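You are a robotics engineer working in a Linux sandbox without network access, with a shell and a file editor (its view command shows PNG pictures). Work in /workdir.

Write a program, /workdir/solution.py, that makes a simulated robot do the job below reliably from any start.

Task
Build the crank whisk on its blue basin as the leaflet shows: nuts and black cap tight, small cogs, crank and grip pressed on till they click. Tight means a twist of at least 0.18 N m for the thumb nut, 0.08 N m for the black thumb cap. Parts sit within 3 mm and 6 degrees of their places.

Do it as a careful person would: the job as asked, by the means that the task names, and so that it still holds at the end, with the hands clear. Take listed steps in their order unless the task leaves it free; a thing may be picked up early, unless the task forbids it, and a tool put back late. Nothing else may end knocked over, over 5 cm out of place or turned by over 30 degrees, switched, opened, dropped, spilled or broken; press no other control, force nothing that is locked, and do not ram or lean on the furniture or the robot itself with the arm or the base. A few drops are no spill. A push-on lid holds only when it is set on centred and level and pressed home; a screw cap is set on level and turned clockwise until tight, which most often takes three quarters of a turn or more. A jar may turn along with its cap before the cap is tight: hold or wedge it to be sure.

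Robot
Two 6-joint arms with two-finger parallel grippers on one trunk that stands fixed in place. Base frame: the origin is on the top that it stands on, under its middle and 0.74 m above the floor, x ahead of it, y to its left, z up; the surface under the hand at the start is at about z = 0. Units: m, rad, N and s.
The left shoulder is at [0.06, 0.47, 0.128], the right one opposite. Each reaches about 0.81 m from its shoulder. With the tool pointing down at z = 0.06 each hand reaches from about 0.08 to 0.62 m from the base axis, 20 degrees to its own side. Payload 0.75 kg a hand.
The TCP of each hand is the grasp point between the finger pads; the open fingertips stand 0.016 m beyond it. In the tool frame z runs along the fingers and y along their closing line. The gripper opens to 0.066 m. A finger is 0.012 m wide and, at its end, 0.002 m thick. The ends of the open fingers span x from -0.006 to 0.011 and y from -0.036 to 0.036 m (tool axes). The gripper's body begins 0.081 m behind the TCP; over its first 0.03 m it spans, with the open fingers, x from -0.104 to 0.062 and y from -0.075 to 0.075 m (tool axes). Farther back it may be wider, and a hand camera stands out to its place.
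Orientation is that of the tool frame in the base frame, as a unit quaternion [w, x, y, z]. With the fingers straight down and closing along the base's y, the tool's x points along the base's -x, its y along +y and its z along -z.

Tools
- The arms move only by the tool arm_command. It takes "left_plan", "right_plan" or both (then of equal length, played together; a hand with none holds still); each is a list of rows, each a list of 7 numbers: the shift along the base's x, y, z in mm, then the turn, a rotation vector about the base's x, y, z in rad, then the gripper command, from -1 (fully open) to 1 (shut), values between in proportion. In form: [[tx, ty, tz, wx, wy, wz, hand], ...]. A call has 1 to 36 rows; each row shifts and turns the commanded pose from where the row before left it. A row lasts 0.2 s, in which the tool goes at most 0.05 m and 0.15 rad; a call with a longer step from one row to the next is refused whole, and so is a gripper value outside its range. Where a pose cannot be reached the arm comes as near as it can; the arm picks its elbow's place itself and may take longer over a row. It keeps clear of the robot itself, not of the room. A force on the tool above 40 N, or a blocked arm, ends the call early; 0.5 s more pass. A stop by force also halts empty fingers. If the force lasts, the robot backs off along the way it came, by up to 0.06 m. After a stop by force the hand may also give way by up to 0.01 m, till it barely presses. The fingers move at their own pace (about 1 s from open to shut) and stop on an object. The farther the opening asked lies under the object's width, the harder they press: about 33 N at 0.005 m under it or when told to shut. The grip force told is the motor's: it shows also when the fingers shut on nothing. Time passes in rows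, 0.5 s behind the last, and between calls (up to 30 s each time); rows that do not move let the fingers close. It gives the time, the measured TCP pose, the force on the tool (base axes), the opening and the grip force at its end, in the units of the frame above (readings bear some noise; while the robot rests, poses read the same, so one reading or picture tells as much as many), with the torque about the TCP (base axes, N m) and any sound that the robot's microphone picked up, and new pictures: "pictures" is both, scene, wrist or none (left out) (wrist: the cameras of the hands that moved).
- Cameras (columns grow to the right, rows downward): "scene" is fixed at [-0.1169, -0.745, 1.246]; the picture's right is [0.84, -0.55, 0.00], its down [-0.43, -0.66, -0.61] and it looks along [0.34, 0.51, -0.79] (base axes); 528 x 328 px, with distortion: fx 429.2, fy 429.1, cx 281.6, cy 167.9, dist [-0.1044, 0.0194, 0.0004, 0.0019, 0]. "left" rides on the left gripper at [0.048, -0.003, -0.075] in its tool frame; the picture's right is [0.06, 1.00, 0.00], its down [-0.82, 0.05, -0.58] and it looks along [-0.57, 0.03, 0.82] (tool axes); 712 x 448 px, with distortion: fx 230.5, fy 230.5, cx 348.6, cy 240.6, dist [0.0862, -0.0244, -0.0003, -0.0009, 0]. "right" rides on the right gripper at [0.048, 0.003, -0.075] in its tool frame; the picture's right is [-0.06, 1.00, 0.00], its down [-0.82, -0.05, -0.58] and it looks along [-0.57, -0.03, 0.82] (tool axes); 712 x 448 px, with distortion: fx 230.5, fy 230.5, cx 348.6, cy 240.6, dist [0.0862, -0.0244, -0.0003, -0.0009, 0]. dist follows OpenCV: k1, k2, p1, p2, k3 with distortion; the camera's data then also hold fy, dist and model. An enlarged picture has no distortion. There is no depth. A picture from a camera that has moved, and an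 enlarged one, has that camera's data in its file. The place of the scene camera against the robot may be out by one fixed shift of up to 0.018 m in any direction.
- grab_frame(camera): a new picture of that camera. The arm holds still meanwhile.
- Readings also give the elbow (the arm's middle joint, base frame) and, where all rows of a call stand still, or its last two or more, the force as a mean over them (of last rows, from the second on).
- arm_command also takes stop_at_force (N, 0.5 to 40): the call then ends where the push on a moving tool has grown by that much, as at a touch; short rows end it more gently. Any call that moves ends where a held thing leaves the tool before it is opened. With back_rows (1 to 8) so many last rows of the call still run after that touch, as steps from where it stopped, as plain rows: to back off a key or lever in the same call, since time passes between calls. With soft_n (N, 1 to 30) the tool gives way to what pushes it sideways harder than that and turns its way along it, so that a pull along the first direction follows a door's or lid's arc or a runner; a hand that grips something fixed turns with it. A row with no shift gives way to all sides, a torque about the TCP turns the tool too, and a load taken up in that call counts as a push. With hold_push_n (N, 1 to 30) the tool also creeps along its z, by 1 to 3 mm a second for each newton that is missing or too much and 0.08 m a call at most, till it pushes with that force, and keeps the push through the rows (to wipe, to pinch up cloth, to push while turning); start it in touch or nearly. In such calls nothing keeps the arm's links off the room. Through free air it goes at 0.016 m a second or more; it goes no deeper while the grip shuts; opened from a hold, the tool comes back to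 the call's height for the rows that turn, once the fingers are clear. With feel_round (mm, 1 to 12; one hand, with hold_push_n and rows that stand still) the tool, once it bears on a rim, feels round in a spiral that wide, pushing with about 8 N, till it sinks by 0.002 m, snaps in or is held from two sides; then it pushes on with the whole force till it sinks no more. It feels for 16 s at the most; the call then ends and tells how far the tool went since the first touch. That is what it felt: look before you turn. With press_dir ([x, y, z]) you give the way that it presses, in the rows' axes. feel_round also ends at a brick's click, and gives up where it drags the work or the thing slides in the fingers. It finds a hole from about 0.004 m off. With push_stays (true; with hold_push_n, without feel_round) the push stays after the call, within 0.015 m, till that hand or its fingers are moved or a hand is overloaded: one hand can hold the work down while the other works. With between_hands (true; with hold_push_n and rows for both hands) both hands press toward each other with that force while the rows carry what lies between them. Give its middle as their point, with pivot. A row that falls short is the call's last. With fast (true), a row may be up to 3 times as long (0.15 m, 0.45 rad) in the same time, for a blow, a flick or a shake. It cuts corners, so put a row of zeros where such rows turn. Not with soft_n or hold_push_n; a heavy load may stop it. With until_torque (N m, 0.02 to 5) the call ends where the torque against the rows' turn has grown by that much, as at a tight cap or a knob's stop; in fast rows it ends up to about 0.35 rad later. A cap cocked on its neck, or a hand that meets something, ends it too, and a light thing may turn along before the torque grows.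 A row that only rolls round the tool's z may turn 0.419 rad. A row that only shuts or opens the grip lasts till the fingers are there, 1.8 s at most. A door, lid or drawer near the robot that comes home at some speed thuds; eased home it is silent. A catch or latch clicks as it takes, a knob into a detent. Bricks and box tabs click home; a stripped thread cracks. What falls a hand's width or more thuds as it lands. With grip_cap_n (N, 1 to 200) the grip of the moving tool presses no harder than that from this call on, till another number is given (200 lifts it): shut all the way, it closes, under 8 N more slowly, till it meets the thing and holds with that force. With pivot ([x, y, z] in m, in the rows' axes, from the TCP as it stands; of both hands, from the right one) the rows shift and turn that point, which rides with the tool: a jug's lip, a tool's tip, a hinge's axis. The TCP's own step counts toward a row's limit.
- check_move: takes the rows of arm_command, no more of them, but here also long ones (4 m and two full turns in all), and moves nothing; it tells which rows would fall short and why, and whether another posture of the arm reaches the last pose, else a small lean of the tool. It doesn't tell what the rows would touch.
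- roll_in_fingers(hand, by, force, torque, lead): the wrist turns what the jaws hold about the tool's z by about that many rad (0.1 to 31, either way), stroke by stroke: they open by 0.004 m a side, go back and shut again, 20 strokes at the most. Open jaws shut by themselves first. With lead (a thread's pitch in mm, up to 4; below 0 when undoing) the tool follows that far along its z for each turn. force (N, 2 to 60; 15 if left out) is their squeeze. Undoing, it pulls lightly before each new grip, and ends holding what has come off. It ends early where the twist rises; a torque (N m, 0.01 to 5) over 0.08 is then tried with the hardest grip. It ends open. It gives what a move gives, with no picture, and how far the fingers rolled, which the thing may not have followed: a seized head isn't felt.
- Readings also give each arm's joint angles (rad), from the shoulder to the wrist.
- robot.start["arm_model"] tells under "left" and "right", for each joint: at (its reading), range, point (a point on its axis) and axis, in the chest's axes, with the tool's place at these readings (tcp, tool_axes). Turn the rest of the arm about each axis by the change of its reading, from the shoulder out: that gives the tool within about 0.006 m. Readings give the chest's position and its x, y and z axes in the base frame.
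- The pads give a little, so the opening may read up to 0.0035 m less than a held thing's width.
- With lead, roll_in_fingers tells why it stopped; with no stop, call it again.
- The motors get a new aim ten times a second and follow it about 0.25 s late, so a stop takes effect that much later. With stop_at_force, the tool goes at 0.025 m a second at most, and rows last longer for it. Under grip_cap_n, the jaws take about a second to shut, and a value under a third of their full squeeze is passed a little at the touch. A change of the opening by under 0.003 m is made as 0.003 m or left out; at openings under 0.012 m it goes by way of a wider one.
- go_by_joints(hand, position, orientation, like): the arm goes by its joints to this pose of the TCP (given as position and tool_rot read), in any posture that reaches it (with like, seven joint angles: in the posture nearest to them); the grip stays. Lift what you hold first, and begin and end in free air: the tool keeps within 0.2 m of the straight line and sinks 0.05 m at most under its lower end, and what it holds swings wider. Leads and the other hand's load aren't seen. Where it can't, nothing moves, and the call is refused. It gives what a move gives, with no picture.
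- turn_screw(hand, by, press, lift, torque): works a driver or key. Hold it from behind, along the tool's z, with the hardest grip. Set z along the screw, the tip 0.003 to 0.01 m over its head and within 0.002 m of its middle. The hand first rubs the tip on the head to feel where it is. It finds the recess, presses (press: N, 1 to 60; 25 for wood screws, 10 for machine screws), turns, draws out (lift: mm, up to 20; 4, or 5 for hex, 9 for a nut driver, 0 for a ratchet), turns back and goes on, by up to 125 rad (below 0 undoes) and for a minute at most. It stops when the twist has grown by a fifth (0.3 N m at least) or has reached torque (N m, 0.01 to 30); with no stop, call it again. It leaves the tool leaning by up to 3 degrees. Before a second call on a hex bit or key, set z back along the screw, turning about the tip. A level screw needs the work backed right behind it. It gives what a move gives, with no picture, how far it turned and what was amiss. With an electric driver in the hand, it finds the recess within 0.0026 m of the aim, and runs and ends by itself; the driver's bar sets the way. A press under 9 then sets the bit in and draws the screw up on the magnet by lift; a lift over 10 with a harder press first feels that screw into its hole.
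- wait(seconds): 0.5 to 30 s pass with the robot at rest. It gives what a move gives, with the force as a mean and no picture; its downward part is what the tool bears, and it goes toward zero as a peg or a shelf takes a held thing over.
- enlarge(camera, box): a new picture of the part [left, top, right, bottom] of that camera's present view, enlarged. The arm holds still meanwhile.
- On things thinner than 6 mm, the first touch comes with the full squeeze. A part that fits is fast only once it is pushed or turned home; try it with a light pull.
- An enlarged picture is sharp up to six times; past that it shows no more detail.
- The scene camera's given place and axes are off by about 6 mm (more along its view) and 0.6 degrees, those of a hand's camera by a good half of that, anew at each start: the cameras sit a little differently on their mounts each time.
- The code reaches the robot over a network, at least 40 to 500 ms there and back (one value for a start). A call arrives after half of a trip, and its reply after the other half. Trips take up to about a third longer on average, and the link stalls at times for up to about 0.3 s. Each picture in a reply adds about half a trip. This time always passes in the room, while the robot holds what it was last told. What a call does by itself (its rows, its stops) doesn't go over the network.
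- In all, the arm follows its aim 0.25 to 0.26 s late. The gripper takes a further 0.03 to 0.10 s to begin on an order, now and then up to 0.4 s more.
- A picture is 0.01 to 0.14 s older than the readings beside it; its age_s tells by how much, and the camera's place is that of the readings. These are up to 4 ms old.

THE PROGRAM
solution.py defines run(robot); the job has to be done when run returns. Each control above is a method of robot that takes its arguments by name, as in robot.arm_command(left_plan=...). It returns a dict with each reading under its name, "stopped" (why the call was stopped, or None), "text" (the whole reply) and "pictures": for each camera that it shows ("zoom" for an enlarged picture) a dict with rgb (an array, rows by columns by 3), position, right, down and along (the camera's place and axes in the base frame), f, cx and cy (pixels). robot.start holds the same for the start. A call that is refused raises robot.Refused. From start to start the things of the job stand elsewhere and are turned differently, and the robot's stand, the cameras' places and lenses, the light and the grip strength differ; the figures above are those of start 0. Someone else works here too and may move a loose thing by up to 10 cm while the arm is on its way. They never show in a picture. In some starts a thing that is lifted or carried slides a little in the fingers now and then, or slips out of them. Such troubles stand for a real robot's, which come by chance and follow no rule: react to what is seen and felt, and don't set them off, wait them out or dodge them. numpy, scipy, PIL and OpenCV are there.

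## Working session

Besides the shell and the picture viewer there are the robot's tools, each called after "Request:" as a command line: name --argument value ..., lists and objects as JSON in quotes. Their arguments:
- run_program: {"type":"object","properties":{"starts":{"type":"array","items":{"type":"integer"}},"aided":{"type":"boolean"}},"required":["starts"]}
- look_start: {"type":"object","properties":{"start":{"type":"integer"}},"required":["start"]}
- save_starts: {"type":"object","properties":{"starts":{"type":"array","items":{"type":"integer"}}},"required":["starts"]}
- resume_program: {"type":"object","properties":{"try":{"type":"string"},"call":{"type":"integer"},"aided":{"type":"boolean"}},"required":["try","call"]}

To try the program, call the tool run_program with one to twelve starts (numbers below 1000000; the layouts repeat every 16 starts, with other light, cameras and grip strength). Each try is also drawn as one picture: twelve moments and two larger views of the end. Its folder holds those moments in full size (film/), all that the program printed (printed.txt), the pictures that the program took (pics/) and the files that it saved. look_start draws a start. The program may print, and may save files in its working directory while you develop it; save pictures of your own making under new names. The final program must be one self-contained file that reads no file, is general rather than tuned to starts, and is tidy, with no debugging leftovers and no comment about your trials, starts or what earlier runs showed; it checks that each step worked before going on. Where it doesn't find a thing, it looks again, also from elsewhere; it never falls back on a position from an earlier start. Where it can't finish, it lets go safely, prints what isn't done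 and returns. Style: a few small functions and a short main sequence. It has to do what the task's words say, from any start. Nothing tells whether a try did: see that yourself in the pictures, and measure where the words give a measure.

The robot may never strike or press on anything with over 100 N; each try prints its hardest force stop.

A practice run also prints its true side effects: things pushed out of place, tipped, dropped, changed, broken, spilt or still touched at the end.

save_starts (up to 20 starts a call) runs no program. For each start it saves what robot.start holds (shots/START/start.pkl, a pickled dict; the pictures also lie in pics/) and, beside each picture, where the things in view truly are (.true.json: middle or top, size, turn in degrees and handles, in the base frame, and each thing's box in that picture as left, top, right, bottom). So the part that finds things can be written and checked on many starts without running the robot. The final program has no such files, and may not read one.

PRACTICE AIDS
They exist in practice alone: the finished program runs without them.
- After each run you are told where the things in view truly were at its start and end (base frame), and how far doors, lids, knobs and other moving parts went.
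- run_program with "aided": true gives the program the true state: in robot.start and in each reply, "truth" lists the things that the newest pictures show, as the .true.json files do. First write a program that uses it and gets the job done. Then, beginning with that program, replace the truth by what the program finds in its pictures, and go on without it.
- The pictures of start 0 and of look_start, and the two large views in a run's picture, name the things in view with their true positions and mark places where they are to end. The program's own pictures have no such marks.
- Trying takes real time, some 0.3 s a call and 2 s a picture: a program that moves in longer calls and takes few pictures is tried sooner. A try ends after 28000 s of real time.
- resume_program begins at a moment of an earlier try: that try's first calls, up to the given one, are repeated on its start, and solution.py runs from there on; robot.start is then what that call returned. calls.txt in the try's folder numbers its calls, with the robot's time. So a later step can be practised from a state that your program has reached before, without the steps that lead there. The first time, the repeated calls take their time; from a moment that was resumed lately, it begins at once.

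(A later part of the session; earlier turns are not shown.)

```bash
cd /workdir && cat dev/see.py dev/work.py dev/find.py
```

```text
from move import *  # DEV

# ---------------------------------------------------------------- finding the basin

def grid(reach, step):
    axis = np.arange(-int(reach / step), int(reach / step) + 1) * step
    return np.stack(np.meshgrid(axis, axis, 0), -1).reshape(-1, 3)

def cube(middle, reach):
    return middle + reach * np.r_[np.eye(3), -np.eye(3)]

def near(T0, mm, rad):
    return lambda T: gap(T, T0) / np.repeat([mm, rad], 3)

def best_fit(shape, starts, views, reach, prior=None):
    return max((fit(shape, T, views, reach, prior) for T in starts), key=lambda found: found[1])

def spot_basin(view, shape, middle):
    """The best fit in a view, anywhere round that middle, of a shape that holds the basin at the height of the board."""
    rim, shifts = ring(76, BOARD_TOP + RIM, n=48), middle + grid(250, 5)
    scores = view.match(rim + shifts[:, None], np.cross(Z, rim), 2)
    starts = []
    for k in best_few(shifts, scores, 4, 25):
        turned = pose(shifts[k], about(Z, np.radians(np.arange(-90, 90, 3))))
        P, D = view.edges(shape, turned[30])
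        moves = turned @ inv(turned[30])
        T = raised(turned[view.match(apply(moves, P), D @ np.swapaxes(moves[:, :3, :3], 1, 2), 3).argmax()], BOARD_TOP)
        starts.append(raised(fit(BASIN.shape, T, [view], 12, near(T, 30, .06))[0], -BOARD_TOP))
    return best_fit(shape, starts, [view], 12)

def sight_bench(arm, reach):
    arm.settle()
    view = arm.look(BENCH.points)
    starts = [raised(fit(BASIN.shape, pose(Z * BOARD_TOP), [view], reach, near(pose(Z * BOARD_TOP), reach, .04))[0], -BOARD_TOP), pose()]
    seen, score, H = best_fit(BENCH, starts, [view], reach, near(pose(), reach, reach / 300))
    log('sight', arm.side, round(score, 2), gap(seen, pose()) * [1, 1, 1, 57, 57, 57]); keep(view, [(BENCH, seen)], 'sight')  # DEV
    if score > .5:
        arm.calibrate(view, seen, pose(), H)

def sight_fingers(arm):
    arm.set_jaws(30)
    arm.stay(2)
    fingers, T = Shape(*jaws(arm.width, FINGER_TIP), spacing=.7), arm.tool()
    view = arm.look(apply(T, fingers.points))
    view.screens = []
    seen = best_fit(fingers, T @ pose(cube(0, 3)), [view], 5, near(T, 5, .02))[0]
    seen, score, H = fit(fingers, seen, [view], 1, near(T, 5, .02))
    log('fingers', arm.side, round(score, 2), gap(inv(T) @ seen, pose()) * [1, 1, 1, 57, 57, 57]); keep(view, [(fingers, seen)], 'fingers')  # DEV
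    if score > .5:
        arm.calibrate(view, seen, None, H)
    arm.opening = OPEN

def get_bearings(arm):
    """Find the basin, and learn from views of it how the arm's readings are off."""
    for middle in ([320, 0, 0], [320, 200, 0], [320, -200, 0], [200, 0, 0]):
        arm.follow(np.linspace(arm.q, arm.joints(arm.facing(middle + 80 * Z, 330, .55)), 8))
        arm.settle()
        view = arm.look(middle + grid(300, 150))
        seen, score, H = spot_basin(view, BENCH, np.array(middle))
        log('bench', score, seen[:3, 3]); keep(view, [(BENCH, seen)], 'bench')  # DEV
        if score > .55:
            break
    else:
        raise Failed('the basin is not to be seen')
    level = pose(seen[:3, 3] * [1, 1, 0], about(Z, np.arctan2(seen[1, 0], seen[0, 0])))
    arm.base, view.T = inv(level) @ arm.base, inv(level) @ view.T
    arm.calibrate(view, inv(level) @ seen, pose(), np.kron(np.eye(2), level[:3, :3].T) @ H @ np.kron(np.eye(2), level[:3, :3]))
    own = np.sign(arm.base[1, 3])
    for k, (x, y, lean, swing, roll) in enumerate((
            (0, 0, .5, 0, .9), (0, 0, .75, .4, -.2), (0, 0, .6, -.5, 0), (0, 0, .5, 0, -1.2), (-60, 120, .1, 0, -.4),
            (-60, 120, .5, -.9, .8), (-100, 150, .15, 0, 1.3), (-100, 170, .1, 0, 0), (0, 0, .4, 0, 0))):
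        T = arm.facing(np.array([x, y * own, 60]), 290, lean, swing * own, roll * own)
        arm.follow(np.linspace(arm.q, np.clip(arm.joints(T), *LIMITS), 8))
        sight_bench(arm, 20 if len(arm.sightings) < 4 else 8)
        if k in (4, 7):
            sight_fingers(arm)
    log('errors', arm.errors[:3], np.degrees(arm.errors[3:11]), arm.errors[11:14], np.degrees(arm.errors[14:]), arm.last_misfit)  # DEV
from see import *  # DEV

# ---------------------------------------------------------------- looking closely

SEEN = .42      # the share of a part's edges that has to show where it is taken to be

def spin(T, T0):
    """How far T is turned from T0 about its own z."""
    M = T0[:3, :3].T @ T[:3, :3]
    return np.arctan2(M[1, 0] - M[0, 1], M[0, 0] + M[1, 1])

def swung(T, angle):
    """T, turned about its own z."""
    return T @ pose(R=about(Z, angle))

def shifted(view, kind, guesses, reach):
    """The guesses at a part's pose, each shifted within reach to where it matches the view best: (match, pose), best first."""
    ray = apply(guesses[0], kind.middle) - view.T[:3, 3]
    pixel = norm(ray) / view.f
    level = int(np.clip(np.log2(max(reach / 5, .5) / pixel), 1, 4))
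    side = unit(np.cross(view.T[:3, 1], ray))
    shifts = grid(reach, pixel * 2 ** level) @ [side, np.cross(unit(ray), side), Z]
    ranked = []
    for T in guesses:
        P, D = view.edges(kind.shape, T, 100)
        scores = view.match(P + shifts[:, None], D, level) if len(P) > 10 else [-1]
        ranked.append((np.max(scores), pose(shifts[np.argmax(scores)]) @ T))
    return sorted(ranked, key=lambda guess: -guess[0])

def refine(view, kind, starts, reach, prior):
    """The best fit of a part from these starts, with its teeth or wires in step, and the share of its edges that show."""
    T = best_fit(kind.shape, starts, [view], max(reach / 3.5, 1), prior)[0]
    return best_fit(kind.shape, swung(T, kind.phases), [view], 1, prior)[:2]

def observe(shop, arm, part, reach, guesses=None):
    """Look at a part near its last pose, or near the guesses, and note where it is. Tells whether it was seen."""
    kind, guesses = part.kind, swung(part.T, part.kind.phases) if guesses is None else guesses
    arm.settle()
    around = cube(part.middle, max(kind.radius * (kind.radius < 40) + reach + 4, 30))
    view = arm.look(np.r_[apply(guesses, kind.dots[::5]).reshape(-1, 3), around], shop.screens(part))

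    def prior(T):
        off = ((T - guesses) @ pose(kind.middle))[:, :3, 3]
        return np.r_[off[norm(off, axis=1).argmin()] / reach, (T[:3, 2] - part.T[:3, 2]) / .1]

    T, score = refine(view, kind, [guesses[0], *(T for _, T in shifted(view, kind, guesses, reach)[:3])], reach, prior)
    log('  see', kind.name, round(score, 2), 'at', T[:3, 3], 'moved', gap(T, part.T) * [1, 1, 1, 57, 57, 57], truth_of(arm, kind, T)); keep(view, [(kind.shape, T)], kind.name.split()[-1])  # DEV
    if score > SEEN:
        part.T = swung(T, -spin(T, part.T) * kind.round)
    return score > SEEN

def observe_whisk(shop, arm, reach):
    """Look at the basin with what is built on it, and move all of that to where it shows. Tells whether it was seen."""
    frame, was = [p for p in shop.fitted() if p.kind in FRAME], raised(shop.basin.T, -BOARD_TOP)
    shape = Shape(*(apply(inv(was) @ p.T, body) for p in frame for body in p.kind.bodies), spacing=1.5)
    view = arm.look(np.r_[apply(was, shape.points[::20]), cube(shop.basin.middle, 2 * reach)], shop.screens(*frame))

    def prior(T):
        return np.r_[gap(T, was)[[0, 1, 5]] * [1, 1, 500] / reach, T[2, 3] / 2, T[:2, 2] / .006]

    starts = [fit(shape, was, [view], r, prior) for r in (1, min(reach, 12))]
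    if reach > 12:
        starts.append(spot_basin(view, shape, was[:3, 3]))
    T, score, _ = fit(shape, max(starts, key=lambda found: found[1])[0], [view], 1, prior)
    log('  see whisk', round(score, 2), 'at', T[:3, 3], 'moved', gap(T, was) * [1, 1, 1, 57, 57, 57], truth_of(arm, BASIN, raised(T, 12))); keep(view, [(shape, T)], 'whisk')  # DEV
    if score > SEEN:
        level = pose(apply(T, Z * (BOARD_TOP + RIM)) - Z * (BOARD_TOP + RIM), about(Z, spin(T, pose())))
        for part in shop.fitted():
            part.T = level @ inv(was) @ part.T
    return score > SEEN

def check(shop, arm, part, reach):
    """Make sure of a part that is not in the hand."""
    if not observe(shop, arm, part, reach):
        shop.lose(part)
        raise Failed(f'the {part.kind.name} is not where it was')

def check_hand(shop, arm, reach):
    if arm.width < 3 or not observe(shop, arm, arm.part, reach):
        raise Failed(f'the {arm.part.kind.name} has slipped')
    arm.held = inv(arm.tool()) @ arm.part.T
    log('  held', arm.held[:3, 3], arm.held[:3, 2], 'width', arm.width)  # DEV

def check_base(shop, arm, kind, reach):
    """Make sure of what a part of this kind goes on. The crank turns freely on its post."""
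    if not observe_whisk(shop, arm, reach):
        raise Failed('the whisk is not where it was')
    if kind.on is CRANK:
        crank, = shop.fitted(CRANK)
        if not observe(shop, arm, crank, 1.5, swung(crank.T, np.radians(np.r_[0:40:2.5, -40:0:2.5]))):
            raise Failed('the crank is not to be seen')
        for grip in shop.fitted(GRIP):
            grip.T = raised(shop.place(GRIP, grip.seat), GRIP.rest * (not grip.fast))
from work import *  # DEV

# ---------------------------------------------------------------- searching the table

PATCHES = [np.array([x, y, 15]) for x, y in (
    (0, 150), (170, 200), (0, 430), (-200, 150), (0, -150), (50, -430), (-200, -150), (-130, -450),
    (-130, 450), (200, 450), (280, 120), (220, -500), (-340, 190), (-340, -190))]
PATCH = grid(1, 1) * [125, 190, 0]
KNOWN = 1.22    # how well a part has to explain a spot
COMPASS = ring(1, 0, n=12)[:, :2].T

def overlook(shop, arm, P, distance):
    """Go to where the camera looks down on P, with the long side of its picture along the board."""
    lean, swing = (g.ravel() for g in np.meshgrid(np.linspace(0, 1.1, 12), np.linspace(-3, 3, 25)))
    T = np.concatenate([arm.facing(P, distance, lean, swing, arm.heading(P) + half) for half in (0, np.pi)])
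    cost = shop.vary(strain(arm, T)) + np.maximum(200 - T[:, 2, 3], 0) / 5
    best = np.argsort(cost)[:60]
    travel(shop, arm, T[best[np.argmin(cost[best] + 25 - laden(arm).clearance(T[best], shop.cloud(arm.part)))]])
    arm.settle()

def spot_leaflet(view, guess):
    """The fit of the leaflet where its lower part, shifted along the board, is brightest."""
    T = pose(np.outer(np.arange(-120, 120), Y)) @ guess
    paper = between(pose([-94, 0, 5]), pose([-64, 0, 60]), 8)[:, None, :3, 3] + np.outer(np.arange(-210, 210, 2), Y)
    light = cv2.remap(view.levels[0], np.float32(view.pixels(apply(T, paper.reshape(-1, 3)))), None, cv2.INTER_LINEAR)
    T = T[np.maximum(light[..., 0], np.percentile(light[..., 0], 5)).mean(1).argmax()]
    return fit(LEAFLET.shape, T, [view], 5, lambda A: gap(A, T) / [3, 3, 1, .005, .005, .02])

def find_leaflet(shop):
    """It stands behind the board."""
    arm, guess = shop.arms[1], shop.leaflet.T
    for y in (0, 120, -120):
        P = apply(guess, [-110, y, 15])
        overlook(shop, arm, P, 420)
        view = arm.look(P + 1.6 * PATCH)
        shop.leaflet.T, score, _ = spot_leaflet(view, guess)
        log('leaflet', score, shop.leaflet.T[:3, 3]); keep(view, [(LEAFLET.shape, shop.leaflet.T)], 'leaflet')  # DEV
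        if score > SEEN:
            return

def find_whisk(shop, arm):
    overlook(shop, arm, shop.basin.middle, 330)
    if not observe_whisk(shop, arm, 100):
        raise Failed('the whisk is not to be seen')

def detail(view, P):
    """Where the picture is sharp, leaving out the board's edges. P: the point of the table in each pixel."""
    fine, coarse = (cv2.GaussianBlur(view.levels[0], None, s) for s in (1, 2.2))
    beyond = off_board(P)
    (down, right), (dv, du) = np.gradient(fine, axis=(0, 1)), unit(np.dstack(np.gradient(beyond))).transpose(2, 0, 1)[..., None]
    return np.where(abs(beyond) < 14, norm(right * dv - down * du, axis=2) > .035, norm(fine - coarse, axis=2) > .05)

def spots(shop, view):
    """Detail that nothing known explains, the largest first: each spot's outline, and whether all of it is in sight."""
    P = view.ground(np.dstack(np.indices(view.rgb.shape[:2])[::-1]) * 1., 6)
    mm = view.f / apply(inv(view.T), P[len(P) // 2].mean(0))[2]
    unseen = view.covered(view.screens[:1], 8) | np.pad(np.zeros(np.subtract(P.shape[:2], 6), bool), 3, constant_values=True)
    known = view.covered([(p.kind.shape, p.T) for p in shop.things() if p.kind is not STANDS or not shop.lacks(BRIDGE)], 3 * mm + 3)
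    known |= view.covered([(LEAFLET.shape, shop.leaflet.T)], 10 * mm)
    table = (abs(P[..., :2] + [30, 0]) < [400, 590]).all(-1)
    sharp = cv2.morphologyEx(np.uint8(detail(view, P) & table & ~unseen & ~known), cv2.MORPH_OPEN, np.ones((2, 2)))
    labels = cv2.connectedComponents(cv2.dilate(sharp, disc(5 * mm)))[1]
    sizes, taken, found = np.bincount(labels[sharp > 0]), np.zeros_like(sharp), []
    for label in np.argsort(-sizes)[:(sizes > 40 * mm).sum()]:
        uv = cv2.convexHull(np.int32(np.argwhere((labels == label) & (sharp > 0))[:, ::-1]))[:, 0]
        outline = view.ground(uv * 1., 20)
        if np.ptp(outline[:, :2] @ COMPASS, axis=0).min() > 17 and not taken[uv[:, 1], uv[:, 0]].all():
            found.append((outline, not unseen[labels == label].any()))
        cv2.fillConvexPoly(taken, uv, 1)
    return found

def tint(kind, colours):
    """How much these colours are that of the kind."""
    return np.exp(-.5 * (((colours - kind.colour) / [.55, .14, .26]) ** 2).sum(-1))

def merit(view, part, mask):
    """How much of the edges in the mask the part explains, and how right its colour is."""
    strength = (np.array(np.gradient(view.levels[0], axis=(0, 1))) ** 2).sum((0, 3))
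    weight, own = mask * strength ** 2 / (strength ** 2 + .05 ** 4), np.zeros_like(mask)
    own[tuple(np.int32(view.pixels(view.edges(part.kind.shape, part.T, 2000)[0])).T[::-1])] = 1
    faces = np.float32(view.pixels(apply(part.T, part.kind.shape.faces.mean(1))))
    colours = cv2.remap(view.levels[0], faces[None], None, cv2.INTER_NEAREST)
    return (weight * cv2.dilate(own, disc(3))).sum() / (weight.sum() + 1e-6) + tint(part.kind, colours).mean() / 3

def supports(outline):
    """The levels and slopes on which a part with this outline may lie."""
    beyond = off_board(outline)
    if beyond.min() > 8 or beyond.max() < -8:
        return [(BOARD_TOP * (beyond.max() < 0), 0 * X)]
    middle = outline.mean(0)
    outward = np.sign(middle) * np.eye(3)[(abs(middle) - BOARD.max((0, 1)))[:2].argmax()]
    return [(BOARD_TOP, 0 * X), *((0, slope * np.cross(Z, outward)) for slope in (0, .2, .4, .6, .8))]

def guesses(view, kind, uv, posture, level, slope):
    """The poses, turned about the upright, that fill the outline uv best, and by how much (mm) the best one misses it."""
    R = turn(slope) @ about(Z, np.radians(np.arange(0, 360, 8))) @ posture
    dots = (kind.dots - kind.middle) @ np.swapaxes(R, 1, 2)
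    centre, height = (uv.min(0) + uv.max(0)) / 2, level - dots[..., 2].min(1)
    seen = view.pixels(view.ground(centre, height)[:, None] + dots)
    shift = centre - (seen.min(1) + seen.max(1)) / 2
    middles = view.ground(centre + shift, height)
    misfit = abs(((seen + shift[:, None]) @ COMPASS).max(1) - (uv @ COMPASS).max(0)).mean(1)
    best = np.argsort(misfit)[:3 if kind.round and abs(posture[2, 2]) > .99 and kind.radius < 40 else 12]
    return misfit.min() * norm(middles[0] - view.T[:3, 3]) / view.f, pose(middles - R @ kind.middle, R)[best]

def resting(kind, guess, play):
    """The prior of a part that lies on the ground, tilted like the guess."""
    def prior(T):
        up, was = ([norm(A[2, :2]), A[2, 2]] if kind.round else A[2, :3] for A in (T, guess))
        return np.r_[over_ground(apply(T, kind.dots)).min() / 3, np.subtract(up, was) / play]
    return prior

def identify(view, outline):
    """The part that best explains a spot, and how well it does."""
    mask = cv2.fillConvexPoly(np.zeros(view.rgb.shape[:2], np.uint8), np.int32(view.pixels(outline)), 1)
    ways, found, grounds = [], [(0, None)], supports(outline)
    for kind in STEPS:
        own = cv2.morphologyEx(mask * (tint(kind, view.levels[0]) > .2), cv2.MORPH_OPEN, disc(1))
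        if own.sum() > .1 * mask.sum():
            uv = cv2.convexHull(cv2.findNonZero(own if kind.vivid else mask))[:, 0] * 1.
            ways += [(*guesses(view, kind, uv, posture, *ground), kind) for posture in kind.postures for ground in grounds]
    for kind in {way[2] for way in ways}:
        least = min(way[0] for way in ways if way[2] is kind or not (way[2].vivid or kind.vivid))
        best = [(shifted(view, kind, poses, 4 + 1.5 * least)[:2], poses[0]) for misfit, poses, k in ways
                if k is kind and misfit < 1.5 * least + 3]
        for starts, guess in sorted(best, key=lambda way: -way[0][0][0] - (way[1][2, 2] > .99))[:6]:
            prior = resting(kind, guess, .02 if guess[2, 2] > .99 else .1)
            T, score = refine(view, kind, [T for _, T in starts], 4 + 1.5 * least, prior)
            found.append(((score + merit(view, Part(kind, T), mask) + T[2, 2] / 12 + .25 * kind.vivid) * (score > SEEN), Part(kind, T)))
            found[-1][1].info = (round(score, 2), round(float(found[-1][0]), 2), round(least, 1), round(np.degrees(np.arccos(np.clip(T[2, 2], -1, 1)))))  # DEV
    identify.all = found  # DEV
    return max(found, key=lambda option: option[0])

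def scan(shop, P):
    """Look down on the patch round P and note the parts on it. Gives the places of what is only partly in sight."""
    arm, tried = shop.arms[int(P[1] < 0)], []
    arm.opening = OPEN
    overlook(shop, arm, P, 400)
    view = arm.look(P + PATCH)
    log('SCAN', P, arm.side, arm.reply['t']); keep(view, [(p.kind.shape, p.T) for p in shop.things()], 'patch')  # DEV
    while True:
        fresh = [spot for spot in spots(shop, view) if all(norm(spot[0].mean(0) - middle) > 12 for middle in tried)]
        outline = next((outline for outline, whole in fresh if whole), None)
        if outline is None or len(tried) == 12:
            return [outline.mean(0) for outline, _ in fresh]
        tried.append(outline.mean(0))
        zoom = arm.look(np.concatenate([outline + shift for shift in cube(0, 20)]))
        score, part = identify(zoom, outline)
        log('  spot', tried[-1].round(), np.ptp(outline[:, :2], axis=0).round(), part and (part.kind.name, *map(float, part.info), part.middle.round(), truth_of(arm, part.kind, part.T))); keep(zoom, [(part.kind.shape, part.T)] if part else [], 'spot')  # DEV
        if score > KNOWN - .03 * shop.chance:
            shop.note(part)

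def search(shop, *kinds):
    """Look over the table, the likeliest places first, till no part of these kinds is lacking."""
    glimpses = []
    for P in [shop.lead, *sorted(PATCHES, key=lambda P: norm(P - shop.lead) + 1e3 * (P[1] * shop.lead[1] < 0))]:
        if shop.lacks(*kinds):
            glimpses += scan(shop, P + np.random.uniform(-10, 10, 3) * [1, 1, 0] * shop.chance)
    for P in glimpses[:12]:
        if shop.lacks(*kinds) and norm(shop.cloud()[:, :2] - P[:2], axis=1).min() > 15:
            scan(shop, P)
```

```bash
cd /workdir && cat dev/plan.py dev/act.py dev/main.py dev/sol_dev.py
```

```text
from find import *  # DEV

# ---------------------------------------------------------------- choosing a grasp

PAD = np.array([2.5, 0, 11])        # the point of the jaws that holds a part
ROOM = 7                            # kept free at either side of it while they come
RELAY = 18                          # the cost of laying a part down and taking it anew
LEANS = np.arange(-180, 180, 7.5)

def tool_at(point, ways, leans):
    """Tool poses with the pads at that point, for each direction of the jaws and each lean (degrees)."""
    R = about(Z, np.radians(ways))[:, None] @ about(Y, np.radians(leans)) @ DOWN
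    return pose(point, R.reshape(-1, 3, 3)) @ pose(-PAD)

@lru_cache
def grasps(kind):
    """Tool poses in the part's frame at which only the pads touch it; its width there, and the cost."""
    found, aloft = [], pose(Z * 1000)
    for point, width, ways, cost in kind.holds:
        G = tool_at(point, ways, LEANS)
        found += [(g, width, cost) for g in G[hand(width + 6).clearance(aloft @ G, apply(aloft, kind.dots)) > 0]]
    return [np.array(column) for column in zip(*found)]

def effort(arm, T, widths, cloud, lift, margin=25):
    """How awkward and tight the tool poses T[grasp, way] are. Only each grasp's ways within a margin of its best count."""
    cost = np.maximum(strain(arm, T), strain(arm, raised(T, lift))) + 15 * T[..., 2, 1] ** 2
    wanted, free = cost <= np.minimum(cost.min(1, keepdims=True) + margin, 45), np.full(cost.shape, -9.)
    for width in np.unique(widths[wanted.any(1)]):
        chosen = wanted & (widths == width)[:, None]
        free[chosen] = hand(width).clearance(T[chosen], cloud)
    return cost + np.maximum(3 - free / 2, 0) ** 2 + 1e3 * (free < -2.5)

def laybys(shop, part):
    """Poses in which the part can lie in free places, and the cost of leaving it so."""
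    kind, P = part.kind, grid(440, 20)
    room = cKDTree(shop.cloud(part)[:, :2]).query(P[:, :2])[0] - kind.radius
    reach = np.array([norm((P - arm.base[:3, 3])[:, :2], axis=1) for arm in shop.arms])
    merits = np.minimum(room, 90) - abs(reach.min(0) - 380) / 4 + 30 * (reach.max(0) < 500)
    merits[(room < 15) | (abs(off_board(P)) < kind.radius) | (abs(P[:, 0] + 50) > 210)] = -np.inf
    options = []
    for spot in P[best_few(P, shop.vary(merits / 5), 5, 150)]:
        for R in kind.postures:
            lying = about(Z, np.radians(ANY_WAY[::24 if kind.round and abs(R[2, 2]) > .99 else 2])) @ R
            foot = floor(spot) - (kind.dots - kind.middle) @ R[2]
            options += [(pose(spot + Z * foot.max() - A @ kind.middle, A), 6 * (R[2, 2] < .99)) for A in lying]
    if not options:
        raise Failed('no place is free')
    return [np.array(column) for column in zip(*options)]

def route(shop, part, goal):
    """The first leg of the easiest way to bring the part to the goal, if need be by way of the table.

    Gives the cost, the arm, the grasp, its width, the pose to bring the part to, and whether that is the goal."""
    kind = part.kind
    G, widths, own = grasps(kind)
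    alike, cloud = kind.ways @ G[:, None], shop.cloud(part)

    def costs(place, room, cloud, lift, margin):
        return shop.vary(np.array([effort(arm, place @ alike, widths + room, cloud, lift, margin) for arm in shop.arms]))

    take = costs(part.T, 2 * ROOM, shop.cloud(), 30, 25) + own[:, None]
    places, left = [goal], np.zeros(1)
    put = np.array([costs(goal, 8, cloud, kind.clear, 25) + 2 * np.arccos(np.clip(-G[:, 2, 2:3], -1, 1)) ** 2])
    if (take.min(-1) + put[0].min(-1)).min() > RELAY + 8:
        lying, penalty = laybys(shop, part)
        places += list(lying)
        put = np.r_[put, [costs(place, 2 * ROOM, cloud, 30, 0) for place in lying]]
        left, least = np.r_[0, np.full(len(lying), np.inf)], put.min(-1)
        for _ in range(4):
            onward = (least + left[:, None, None]).min(0)
            left[1:] = (least[1:] + own + onward).min((1, 2)) + RELAY + penalty
    total = take.min(-1) + put.min(-1) + left[:, None, None]
    k, a, g = np.unravel_index(total.argmin(), total.shape)
    first, second = kind.ways[take[a, g].argmin()], kind.ways[put[k, a, g].argmin()]
    log('  route', kind.name, total.min(), 'direct', total[0].min(), shop.arms[a].side, 'take', take[a, g].min(), 'put', put[k, a, g].min(), 'left', left[k], 'G', G[g][:3, 2], widths[g], 'to', places[k][:3, 3], places[k][:3, 2])  # DEV
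    return total.min(), shop.arms[a], first @ G[g], widths[g], places[k] @ second @ inv(first), k == 0

def nearest_layby(shop, arm):
    """Where the part can best be left as it lies in the hand."""
    lying, penalty = laybys(shop, arm.part)
    places = lying[:, None] @ arm.part.kind.ways
    cost = effort(arm, places @ inv(arm.held), np.full(len(lying), round(arm.width) + 10), shop.cloud(arm.part), 30, 3) + penalty[:, None]
    return places[np.unravel_index(cost.argmin(), cost.shape)]
from plan import *  # DEV

# ---------------------------------------------------------------- fine moves

def aim(arm, held, goal, above, tolerance, span=10):
    """Stand so that a dip of the shoulder brings the pose `held`, which rides with the tool, down to the goal.

    The big joints stick and jump by millimetres, so the wrist makes up for what they leave."""
    def miss(q):
        return gap(arm.tool(q) @ held, goal)[..., [0, 1, 2, 5]] * [1, 1, 1, span]

    ideal, free, lever = arm.joints(goal @ inv(held)), np.r_[[SHOULDER], WRIST], arm.lever(arm.tool())
    for k in range(9):
        dipped = np.where(abs(ideal - arm.q) > [2.5 / lever, 9, .01, 9, 9, 9], ideal, arm.q)
        for _ in range(3):
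            J = (miss(dipped + 1e-4 * free) - miss(dipped)).T * 1e4
            dipped -= np.linalg.solve(J.T @ J + 25 * np.eye(4), J.T @ miss(dipped)) @ free
        rise = (dipped[1] - arm.q[1]) * lever - above
        level = abs(rise) < 1.2 + above / 6 + k / 8
        left = norm(miss(np.r_[arm.q[0], dipped[1], arm.q[2:]])[[0, 1, 3]])
        if level and left < tolerance * (1 + k / 8) or k == 8:
            break
        arm.follow([np.r_[dipped[0], arm.q[1] + (not level) * rise / lever, dipped[2:]]], .3)
    log('    aim', k, left, 'above', miss(arm.q)[2])  # DEV

def dip(arm, by):
    """Lower the tool by the shoulder alone."""
    arm.follow([arm.q + SHOULDER * by / arm.lever(arm.tool())], .1)

def lead(arm):
    """How far (mrad) the shoulder is held back from its command: over 2, the tool bears on something."""
    return 1000 * (arm.order - arm.q)[1]

def wiggle(arm, goal, radius, span):
    """Circle the held part about the goal's axis by the wrist alone, so that the arm keeps bearing down."""
    def miss(q):
        return gap(arm.tool(q) @ arm.held, goal)[..., [0, 1, 5]] * [1, 1, span]

    J = (miss(arm.q + 1e-4 * WRIST) - miss(arm.q)).T * 1e4
    t = np.linspace(0, 4 * np.pi, 17)
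    circle = radius * np.c_[np.cos(t), np.sin(t), np.sin(1.5 * t) * .7] * (t < t[-1])[:, None]
    path = arm.q + np.linalg.solve(J.T @ J + 25 * np.eye(3), J.T @ (circle - np.clip(miss(arm.q), -2, 2)).T).T @ WRIST
    arm.follow(path, .12)

# ---------------------------------------------------------------- taking and setting down

def come_to(shop, arm, part, G, opening):
    """Bring the open jaws to the pose G on the part."""
    arm.opening, planned = min(opening, OPEN), part.T @ G @ pose(PAD)

    def grasp():
        now = part.T @ G @ pose(PAD)
        if norm(gap(now, planned)[3:5]) > .16:
            raise Failed(f'the {part.kind.name} lies otherwise than it seemed')
        return pose(now[:3, 3], about(Z, gap(now, planned)[5]) @ planned[:3, :3]) @ pose(-PAD)

    travel(shop, arm, grasp() @ pose(Z * -40))
    for reach, back in ((12, 22), (2, 2)):
        if part.seat is not None:
            check_base(shop, arm, part.kind, 4)
        check(shop, arm, part, reach if part.seat is None else 2)
        arm.slide(grasp() @ pose(Z * -back), .4)
    aim(arm, pose(PAD), grasp() @ pose(PAD), 0, 1.3, part.kind.radius / 2)

def take(shop, arm, part, G, width):
    come_to(shop, arm, part, G, width + 2 * ROOM)
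    held = inv(arm.tool()) @ part.T
    arm.set_jaws(0)
    log('  width', arm.width, arm.reply[arm.side + '_grasp_force'], 'held0', held[:3, 3])  # DEV
    if abs(arm.width - width + 2) > 4:
        raise Failed(f'the {part.kind.name} is not well in the hand')
    arm.part, arm.held, arm.clicked = part, held, False
    arm.slide(raised(arm.tool(), 30), .4)
    check_hand(shop, arm, 4)

def let_go(arm):
    arm.part = None
    arm.set_jaws(max(arm.width + 10, 15))
    arm.relax()
    arm.slide(arm.tool() @ pose(Z * -35), .4)

def put_down(shop, arm, place):
    """Leave the held part on the table. How it then lies has to be seen anew."""
    part = arm.part
    travel(shop, arm, raised(place, 20) @ inv(arm.held))
    arm.slide(raised(place, 7) @ inv(arm.held), .3)
    for _ in range(4):
        if lead(arm) < 2:
            dip(arm, 4)
    log('  put down', gap(part.T, place) * [1, 1, 1, 57, 57, 57], lead(arm))  # DEV
    let_go(arm)
    shop.lose(part)

def lower(arm, goal, span):
    """Let the held part down over its pin. Tells whether it came to rest in its place.

    Where it catches, it is wiggled, or lifted and tried a little to one side."""
    kind, catches, lowest, bias = arm.part.kind, 0, np.inf, 0 * X
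    for _ in range(60):
        height = (arm.part.T - goal)[2, 3]
        if height < lowest - 3:
            catches, lowest = 0, height
        bears = lead(arm) > 2 + 2 * (catches % 2)
        log('  lower', catches, gap(arm.part.T, goal) * [1, 1, 1, 57, 57, 57], 'lead', ((arm.order - arm.q) * 1000).round())  # DEV
        if height < kind.rest + 2.5 * bears or catches == 8:
            return catches < 8
        catches += bears
        if bears and catches % 2:
            wiggle(arm, goal, .7 + .2 * catches, span)
        elif bears:
            arm.relax()
            bias = about(Z, 1.2 * catches) @ X * 1.2
            aim(arm, arm.held, pose(bias + height * Z) @ goal, 4, .7, span)
        else:
            if kind.rest + 5 < height < kind.narrow - 8 and not catches:
                aim(arm, arm.held, pose(bias + (height - 4) * Z) @ goal, 4, 1.2, span)
            dip(arm, 4)
    return False

def set_on(shop, arm, seat):
    """Bring the held part over its seat and let it down there."""
    part = arm.part
    kind, span = part.kind, part.kind.radius * (not part.kind.round) + 10

    def over(height, aside=0):
        return shop.place(kind, seat) @ pose([aside, 0, height])

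    top = max(p.dots[:, 2].max() for p in shop.fitted()) - over(0)[2, 3]
    travel(shop, arm, over(max(top + 10, kind.clear), kind.aside) @ inv(arm.held))
    check_hand(shop, arm, 4)
    check_base(shop, arm, kind, 6)
    arm.slide(over(kind.clear, kind.aside) @ inv(arm.held), .5)
    for _ in range(3):
        arm.slide(over(kind.narrow + 8) @ inv(arm.held), .3)
        check_hand(shop, arm, 2)
        check_base(shop, arm, kind, 3)
        aim(arm, arm.held, over(kind.narrow), 5, .7, span)
        if lower(arm, over(0), span):
            if not arm.clicked:
                check_hand(shop, arm, 3)
            log('  on', gap(part.T, over(0)) * [1, 1, 1, 57, 57, 57])  # DEV
            if arm.clicked or (part.T - over(0))[2, 3] < kind.rest + 4:
                return
        arm.relax()
        arm.slide(raised(arm.tool(), (over(kind.narrow + 10) - part.T)[2, 3]), .3)
        check_hand(shop, arm, 4)
    raise Failed(f'the {kind.name} does not go on')

def height_on(shop, arm, part, seat):
    """Look at a part on its seat. Gives how far it still has to go down."""
    check_base(shop, arm, part.kind, 6)
    check(shop, arm, part, 4)
    off = gap(part.T, shop.place(part.kind, seat))
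    log('  seated', off * [1, 1, 1, 57, 57, 57], 'basin', gap(shop.basin.T, pose(Z * 12))[[0, 1, 5]] * [1, 1, 57])  # DEV
    if norm(off[:2]) > 3 or not -4 < off[2] < part.kind.rest + 3 or norm(off[3:5]) > .15:
        part.seat = None
        raise Failed(f'the {part.kind.name} is not in its place')
    return off[2]

def bring(shop, kind, seat):
    """Bring a part of this kind onto the seat, by way of the table where it cannot go there at once."""
    for _ in range(5):
        if not shop.loose(kind):
            search(shop, kind)
        if not shop.loose(kind):
            raise Failed(f'no {kind.name} is to be found')
        goal = shop.place(kind, seat)
        (cost, arm, G, width, place, direct), part = min(((route(shop, p, goal), p) for p in shop.loose(kind)), key=lambda r: r[0][0])
        if cost > 1e3:
            shop.lose(part)
            raise Failed(f'the {kind.name} cannot be taken as it lies')
        take(shop, arm, part, G, width)
        place = swung(place, spin(G @ arm.held, pose()) * kind.round)
        if direct:
            set_on(shop, arm, seat @ inv(goal) @ place)
            part.fast = arm.clicked or not (kind.crown or kind.torque)
            let_go(arm)
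            part.T, part.seat = raised(shop.place(kind, seat), kind.rest * (not part.fast)), seat
            height = height_on(shop, arm, part, seat)
            part.T = raised(shop.place(kind, seat), height * (not part.fast))
            return part
        put_down(shop, arm, place)
        search(shop, kind)
    raise Failed(f'the {kind.name} does not come to lie well')

# ---------------------------------------------------------------- pressing and screwing

def press(shop, part):
    """Push the part down with both fingertips till it clicks."""
    kind, (top, width) = part.kind, part.kind.crown
    G = tool_at(Z * (top + 8), ANY_WAY, np.arange(-25, 26, 5))[None]
    cost = shop.vary(np.array([effort(arm, part.T @ G, np.array([width]), shop.cloud(part), 35) for arm in shop.arms]))
    a, _, k = np.unravel_index(np.argmin(cost + 30 * (1 + G[..., 2, 2])), cost.shape)
    arm = shop.arms[a]
    log('PRESS', kind.name, arm.side, G[0, k, :3, 2], cost[a, 0, k])  # DEV
    come_to(shop, arm, part, G[0, k], width)
    arm.clicked = False
    for force in (12, 22, 30):
        if not arm.clicked:
            arm.stay(7, hold_push_n=force, press_dir=[0, 0, -1])
            log('  press', force, arm.clicked, arm.reply[arm.side + '_force'], (inv(part.T) @ arm.tool() @ pose(PAD))[:3, 3])  # DEV
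    arm.relax()
    arm.slide(arm.tool() @ pose(Z * -35), .4)
    part.T = raised(part.T, (shop.place(kind, part.seat) - part.T)[2, 3] * arm.clicked)
    if height_on(shop, arm, part, part.seat) > (3 if arm.clicked else 1.2):
        raise Failed(f'the {kind.name} does not click home')
    part.T[:3, 3] = shop.place(kind, part.seat)[:3, 3]

def strokes(shop, part):
    """The arm that can turn the part best, and the tool's poses over one stroke, counted from the part's foot."""
    (point, width, *_), options = part.kind.holds[0], []
    for arm in shop.arms:
        for lean in np.radians([0, 6, 9, 12, 15, 18, 22]):
            swings = np.linspace(2.5, -2.5, 41)
            G = pose(point, about(Z, arm.heading(part.middle) + swings) @ about(Y, -lean) @ DOWN) @ pose(Z * -PAD[2])
            T = pose(part.T[:3, 3]) @ G
            good = (arm.slack(T) > .2) & (hand(width + 8).clearance(T, shop.cloud(part)) > 1)
            reach = int(np.cumprod(good[20:] & good[20::-1]).sum())
            options.append((shop.vary(reach - 12 * lean), arm, G[21 - reach:20 + reach]))
    return max(options, key=lambda option: option[0])[1:]

def twist(arm, torque):
    """Roll the hand on in small steps. Tells whether the part then holds well over that torque."""
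    arm.relax()
    for _ in range(14):
        arm.follow([arm.q + ROLL * .025], .2)
        log('    twist', arm.q[5], (arm.order - arm.q)[5], arm.reply[arm.side + '_wrist_torque'])  # DEV
        if arm.reply[arm.side + '_wrist_torque'][2] > 2 * torque + .08:
            return True
    return False

def tighten(shop, part):
    """Turn the part clockwise, stroke by stroke, till it is tight."""
    arm, G = strokes(shop, part)
    kind, width, upright = part.kind, part.kind.holds[0][1], G[0, 2, 2] < -.9999
    log('TIGHTEN', arm.side, len(G), G[0, :3, 2])  # DEV
    come_to(shop, arm, part, inv(part.T) @ pose(part.T[:3, 3]) @ G[0], width + 2 * ROOM)
    for _ in range(30):
        aim(arm, pose(Z * PAD[2]), pose(part.T[:3, 3]) @ G[0] @ pose(Z * PAD[2]), 0, .8, 1)
        arm.relax()
        arm.set_jaws(0)
        path = arm.joints(pose(part.T[:3, 3]) @ G)
        path = arm.q + (path - path[0]) * (ROLL if upright else 1)
        tight = not arm.follow(path, .35 if upright else .8, until_torque=kind.torque + .03) and twist(arm, kind.torque)
        log('  stroke', arm.q[5], arm.width, (arm.q - path[-1]) * 1000, arm.reply[arm.side + '_wrist_torque'])  # DEV
        arm.set_jaws(width + 10)
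        arm.relax()
        arm.follow(path[:np.argmin(norm(path - arm.q, axis=1)) + 1][::-1])
        if height_on(shop, arm, part, part.seat) < 2.5 and tight:
            return let_go(arm)
    raise Failed(f'the {kind.name} does not get tight')

def crank_angle(shop, arm):
    """Look for the grip all round the post. Gives how far the crank is turned from the line of the bridge."""
    (crank,), (grip,) = shop.fitted(CRANK), shop.fitted(GRIP)
    overlook(shop, arm, crank.T[:3, 3], 240)
    check_base(shop, arm, CRANK, 6)
    home = shop.place(CRANK, crank.seat)
    if not observe(shop, arm, grip, 3, swung(home, np.radians(np.arange(0, 360, 4))) @ grip.seat):
        raise Failed('the grip is not to be seen')
    angle = np.arctan2(*apply(inv(home), grip.middle)[1::-1])
    crank.T, grip.T = swung(home, angle), swung(home, angle) @ grip.seat
    log('CRANK off', angle * 57, arm.side)  # DEV
    return angle

def align_crank(shop):
    """Turn the crank along the bridge, with its grip loose between the jaws."""
    (crank,), (grip,), arm = shop.fitted(CRANK), shop.fitted(GRIP), shop.arms[1]
    G = tool_at(Z * 29, [0, 180], np.arange(-30, 31, 6))
    for _ in range(8):
        angle = crank_angle(shop, arm)
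        if abs(angle) < .05:
            return
        arcs = swung(crank.T, np.linspace(0, -np.clip(angle, -1, 1), 6)) @ grip.seat @ G[:, None]
        cost = shop.vary(np.array([np.maximum(strain(arm, arcs), strain(arm, raised(arcs, 35))).max(1) for arm in shop.arms]))
        a, g = np.unravel_index(cost.argmin(), cost.shape)
        arm = shop.arms[a]
        log('  swing', arm.side, cost[a, g], arcs[g, 0, :3, 2])  # DEV
        come_to(shop, arm, grip, G[g], OPEN)
        arm.set_jaws(34)
        arc = swung(shop.place(CRANK, crank.seat), np.linspace(angle, angle - np.clip(angle, -1, 1), 6)) @ grip.seat @ G[g]
        arm.follow(arm.joints(arc), .3)
        aim(arm, pose(PAD), arc[-1] @ pose(PAD), 0, .8)
        arm.set_jaws(0)
        let_go(arm)
    raise Failed('the crank does not stay along the bridge')
from act import *  # DEV

# ---------------------------------------------------------------- the job

def get_ready(shop):
    for arm in shop.arms:
        arm.park()
    for arm in shop.arms[::-1]:
        get_bearings(arm)
        arm.park()
    find_leaflet(shop)
    checkpoint(shop, 'calibrated')  # DEV

def install(shop, kind, seat):
    """Put a part of this kind on the seat, unless one is there, and make it fast."""
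    part = next((p for p in shop.fitted(kind) if np.allclose(p.seat, seat)), None) or bring(shop, kind, seat)
    if not part.fast:
        checkpoint(shop, 'set ' + kind.name)  # DEV
        (tighten if kind.torque else press)(shop, part)
        part.fast = True

def recover(shop):
    """After a mishap: make sure of the whisk, and get both hands empty and clear."""
    busy = max(shop.arms, key=lambda arm: norm(arm.q - PARKED))
    busy.relax()
    busy.stay(4)
    if busy.part and busy.width < 3:
        shop.lose(busy.part)
        busy.part = None
    if not busy.part:
        let_go(busy)
    find_whisk(shop, busy)
    if busy.part:
        put_down(shop, busy, nearest_layby(shop, busy))

def persist(robot, shop, step, *args):
    """Do a step; after a mishap, put things right and try again a little differently."""
    for attempt in range(8):
        shop.chance = min(attempt, 4)
        try:
            if attempt:
                recover(shop)
            return step(shop, *args)
        except (Failed, robot.Refused) as mishap:
            why = mishap
            log('FAILED', step.__name__, why, shop.arms[0].robot.t, 'call', shop.arms[0].robot.n)  # DEV
    raise Failed(why)
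import sys; sys.path.insert(0, '/workdir/dev')
import main
from main import *
import traceback
def run(robot):
    if robot.start.get('truth') and robot.start.get('t', 0) < 1: STATE['start_truth'] = robot.start['truth']
    try:
        shop = restore(robot, vars(main))
        if not shop:
            shop = Shop(Spy(robot))
            get_ready(shop)
        if len(shop.parts) == 3:
            persist(robot, shop, search, *STEPS)
            checkpoint(shop, 'searched')
        for kind in STEPS:
            for seat in kind.seats:
                if not any(np.allclose(p.seat, seat) and p.fast for p in shop.fitted(kind)):
                    log('INSTALL', kind.name, seat[:3, 3])
                    persist(robot, shop, install, kind, seat)
                    checkpoint(shop, 'done ' + kind.name)
            if kind in (CAP, GUARD):
                persist(robot, shop, align_crank)
        for arm in shop.arms:
            park(shop, arm)
        log('ALL DONE', shop.arms[0].robot.t)
    except Exception:
        log('GAVE UP', traceback.format_exc()); print('gave up')
```

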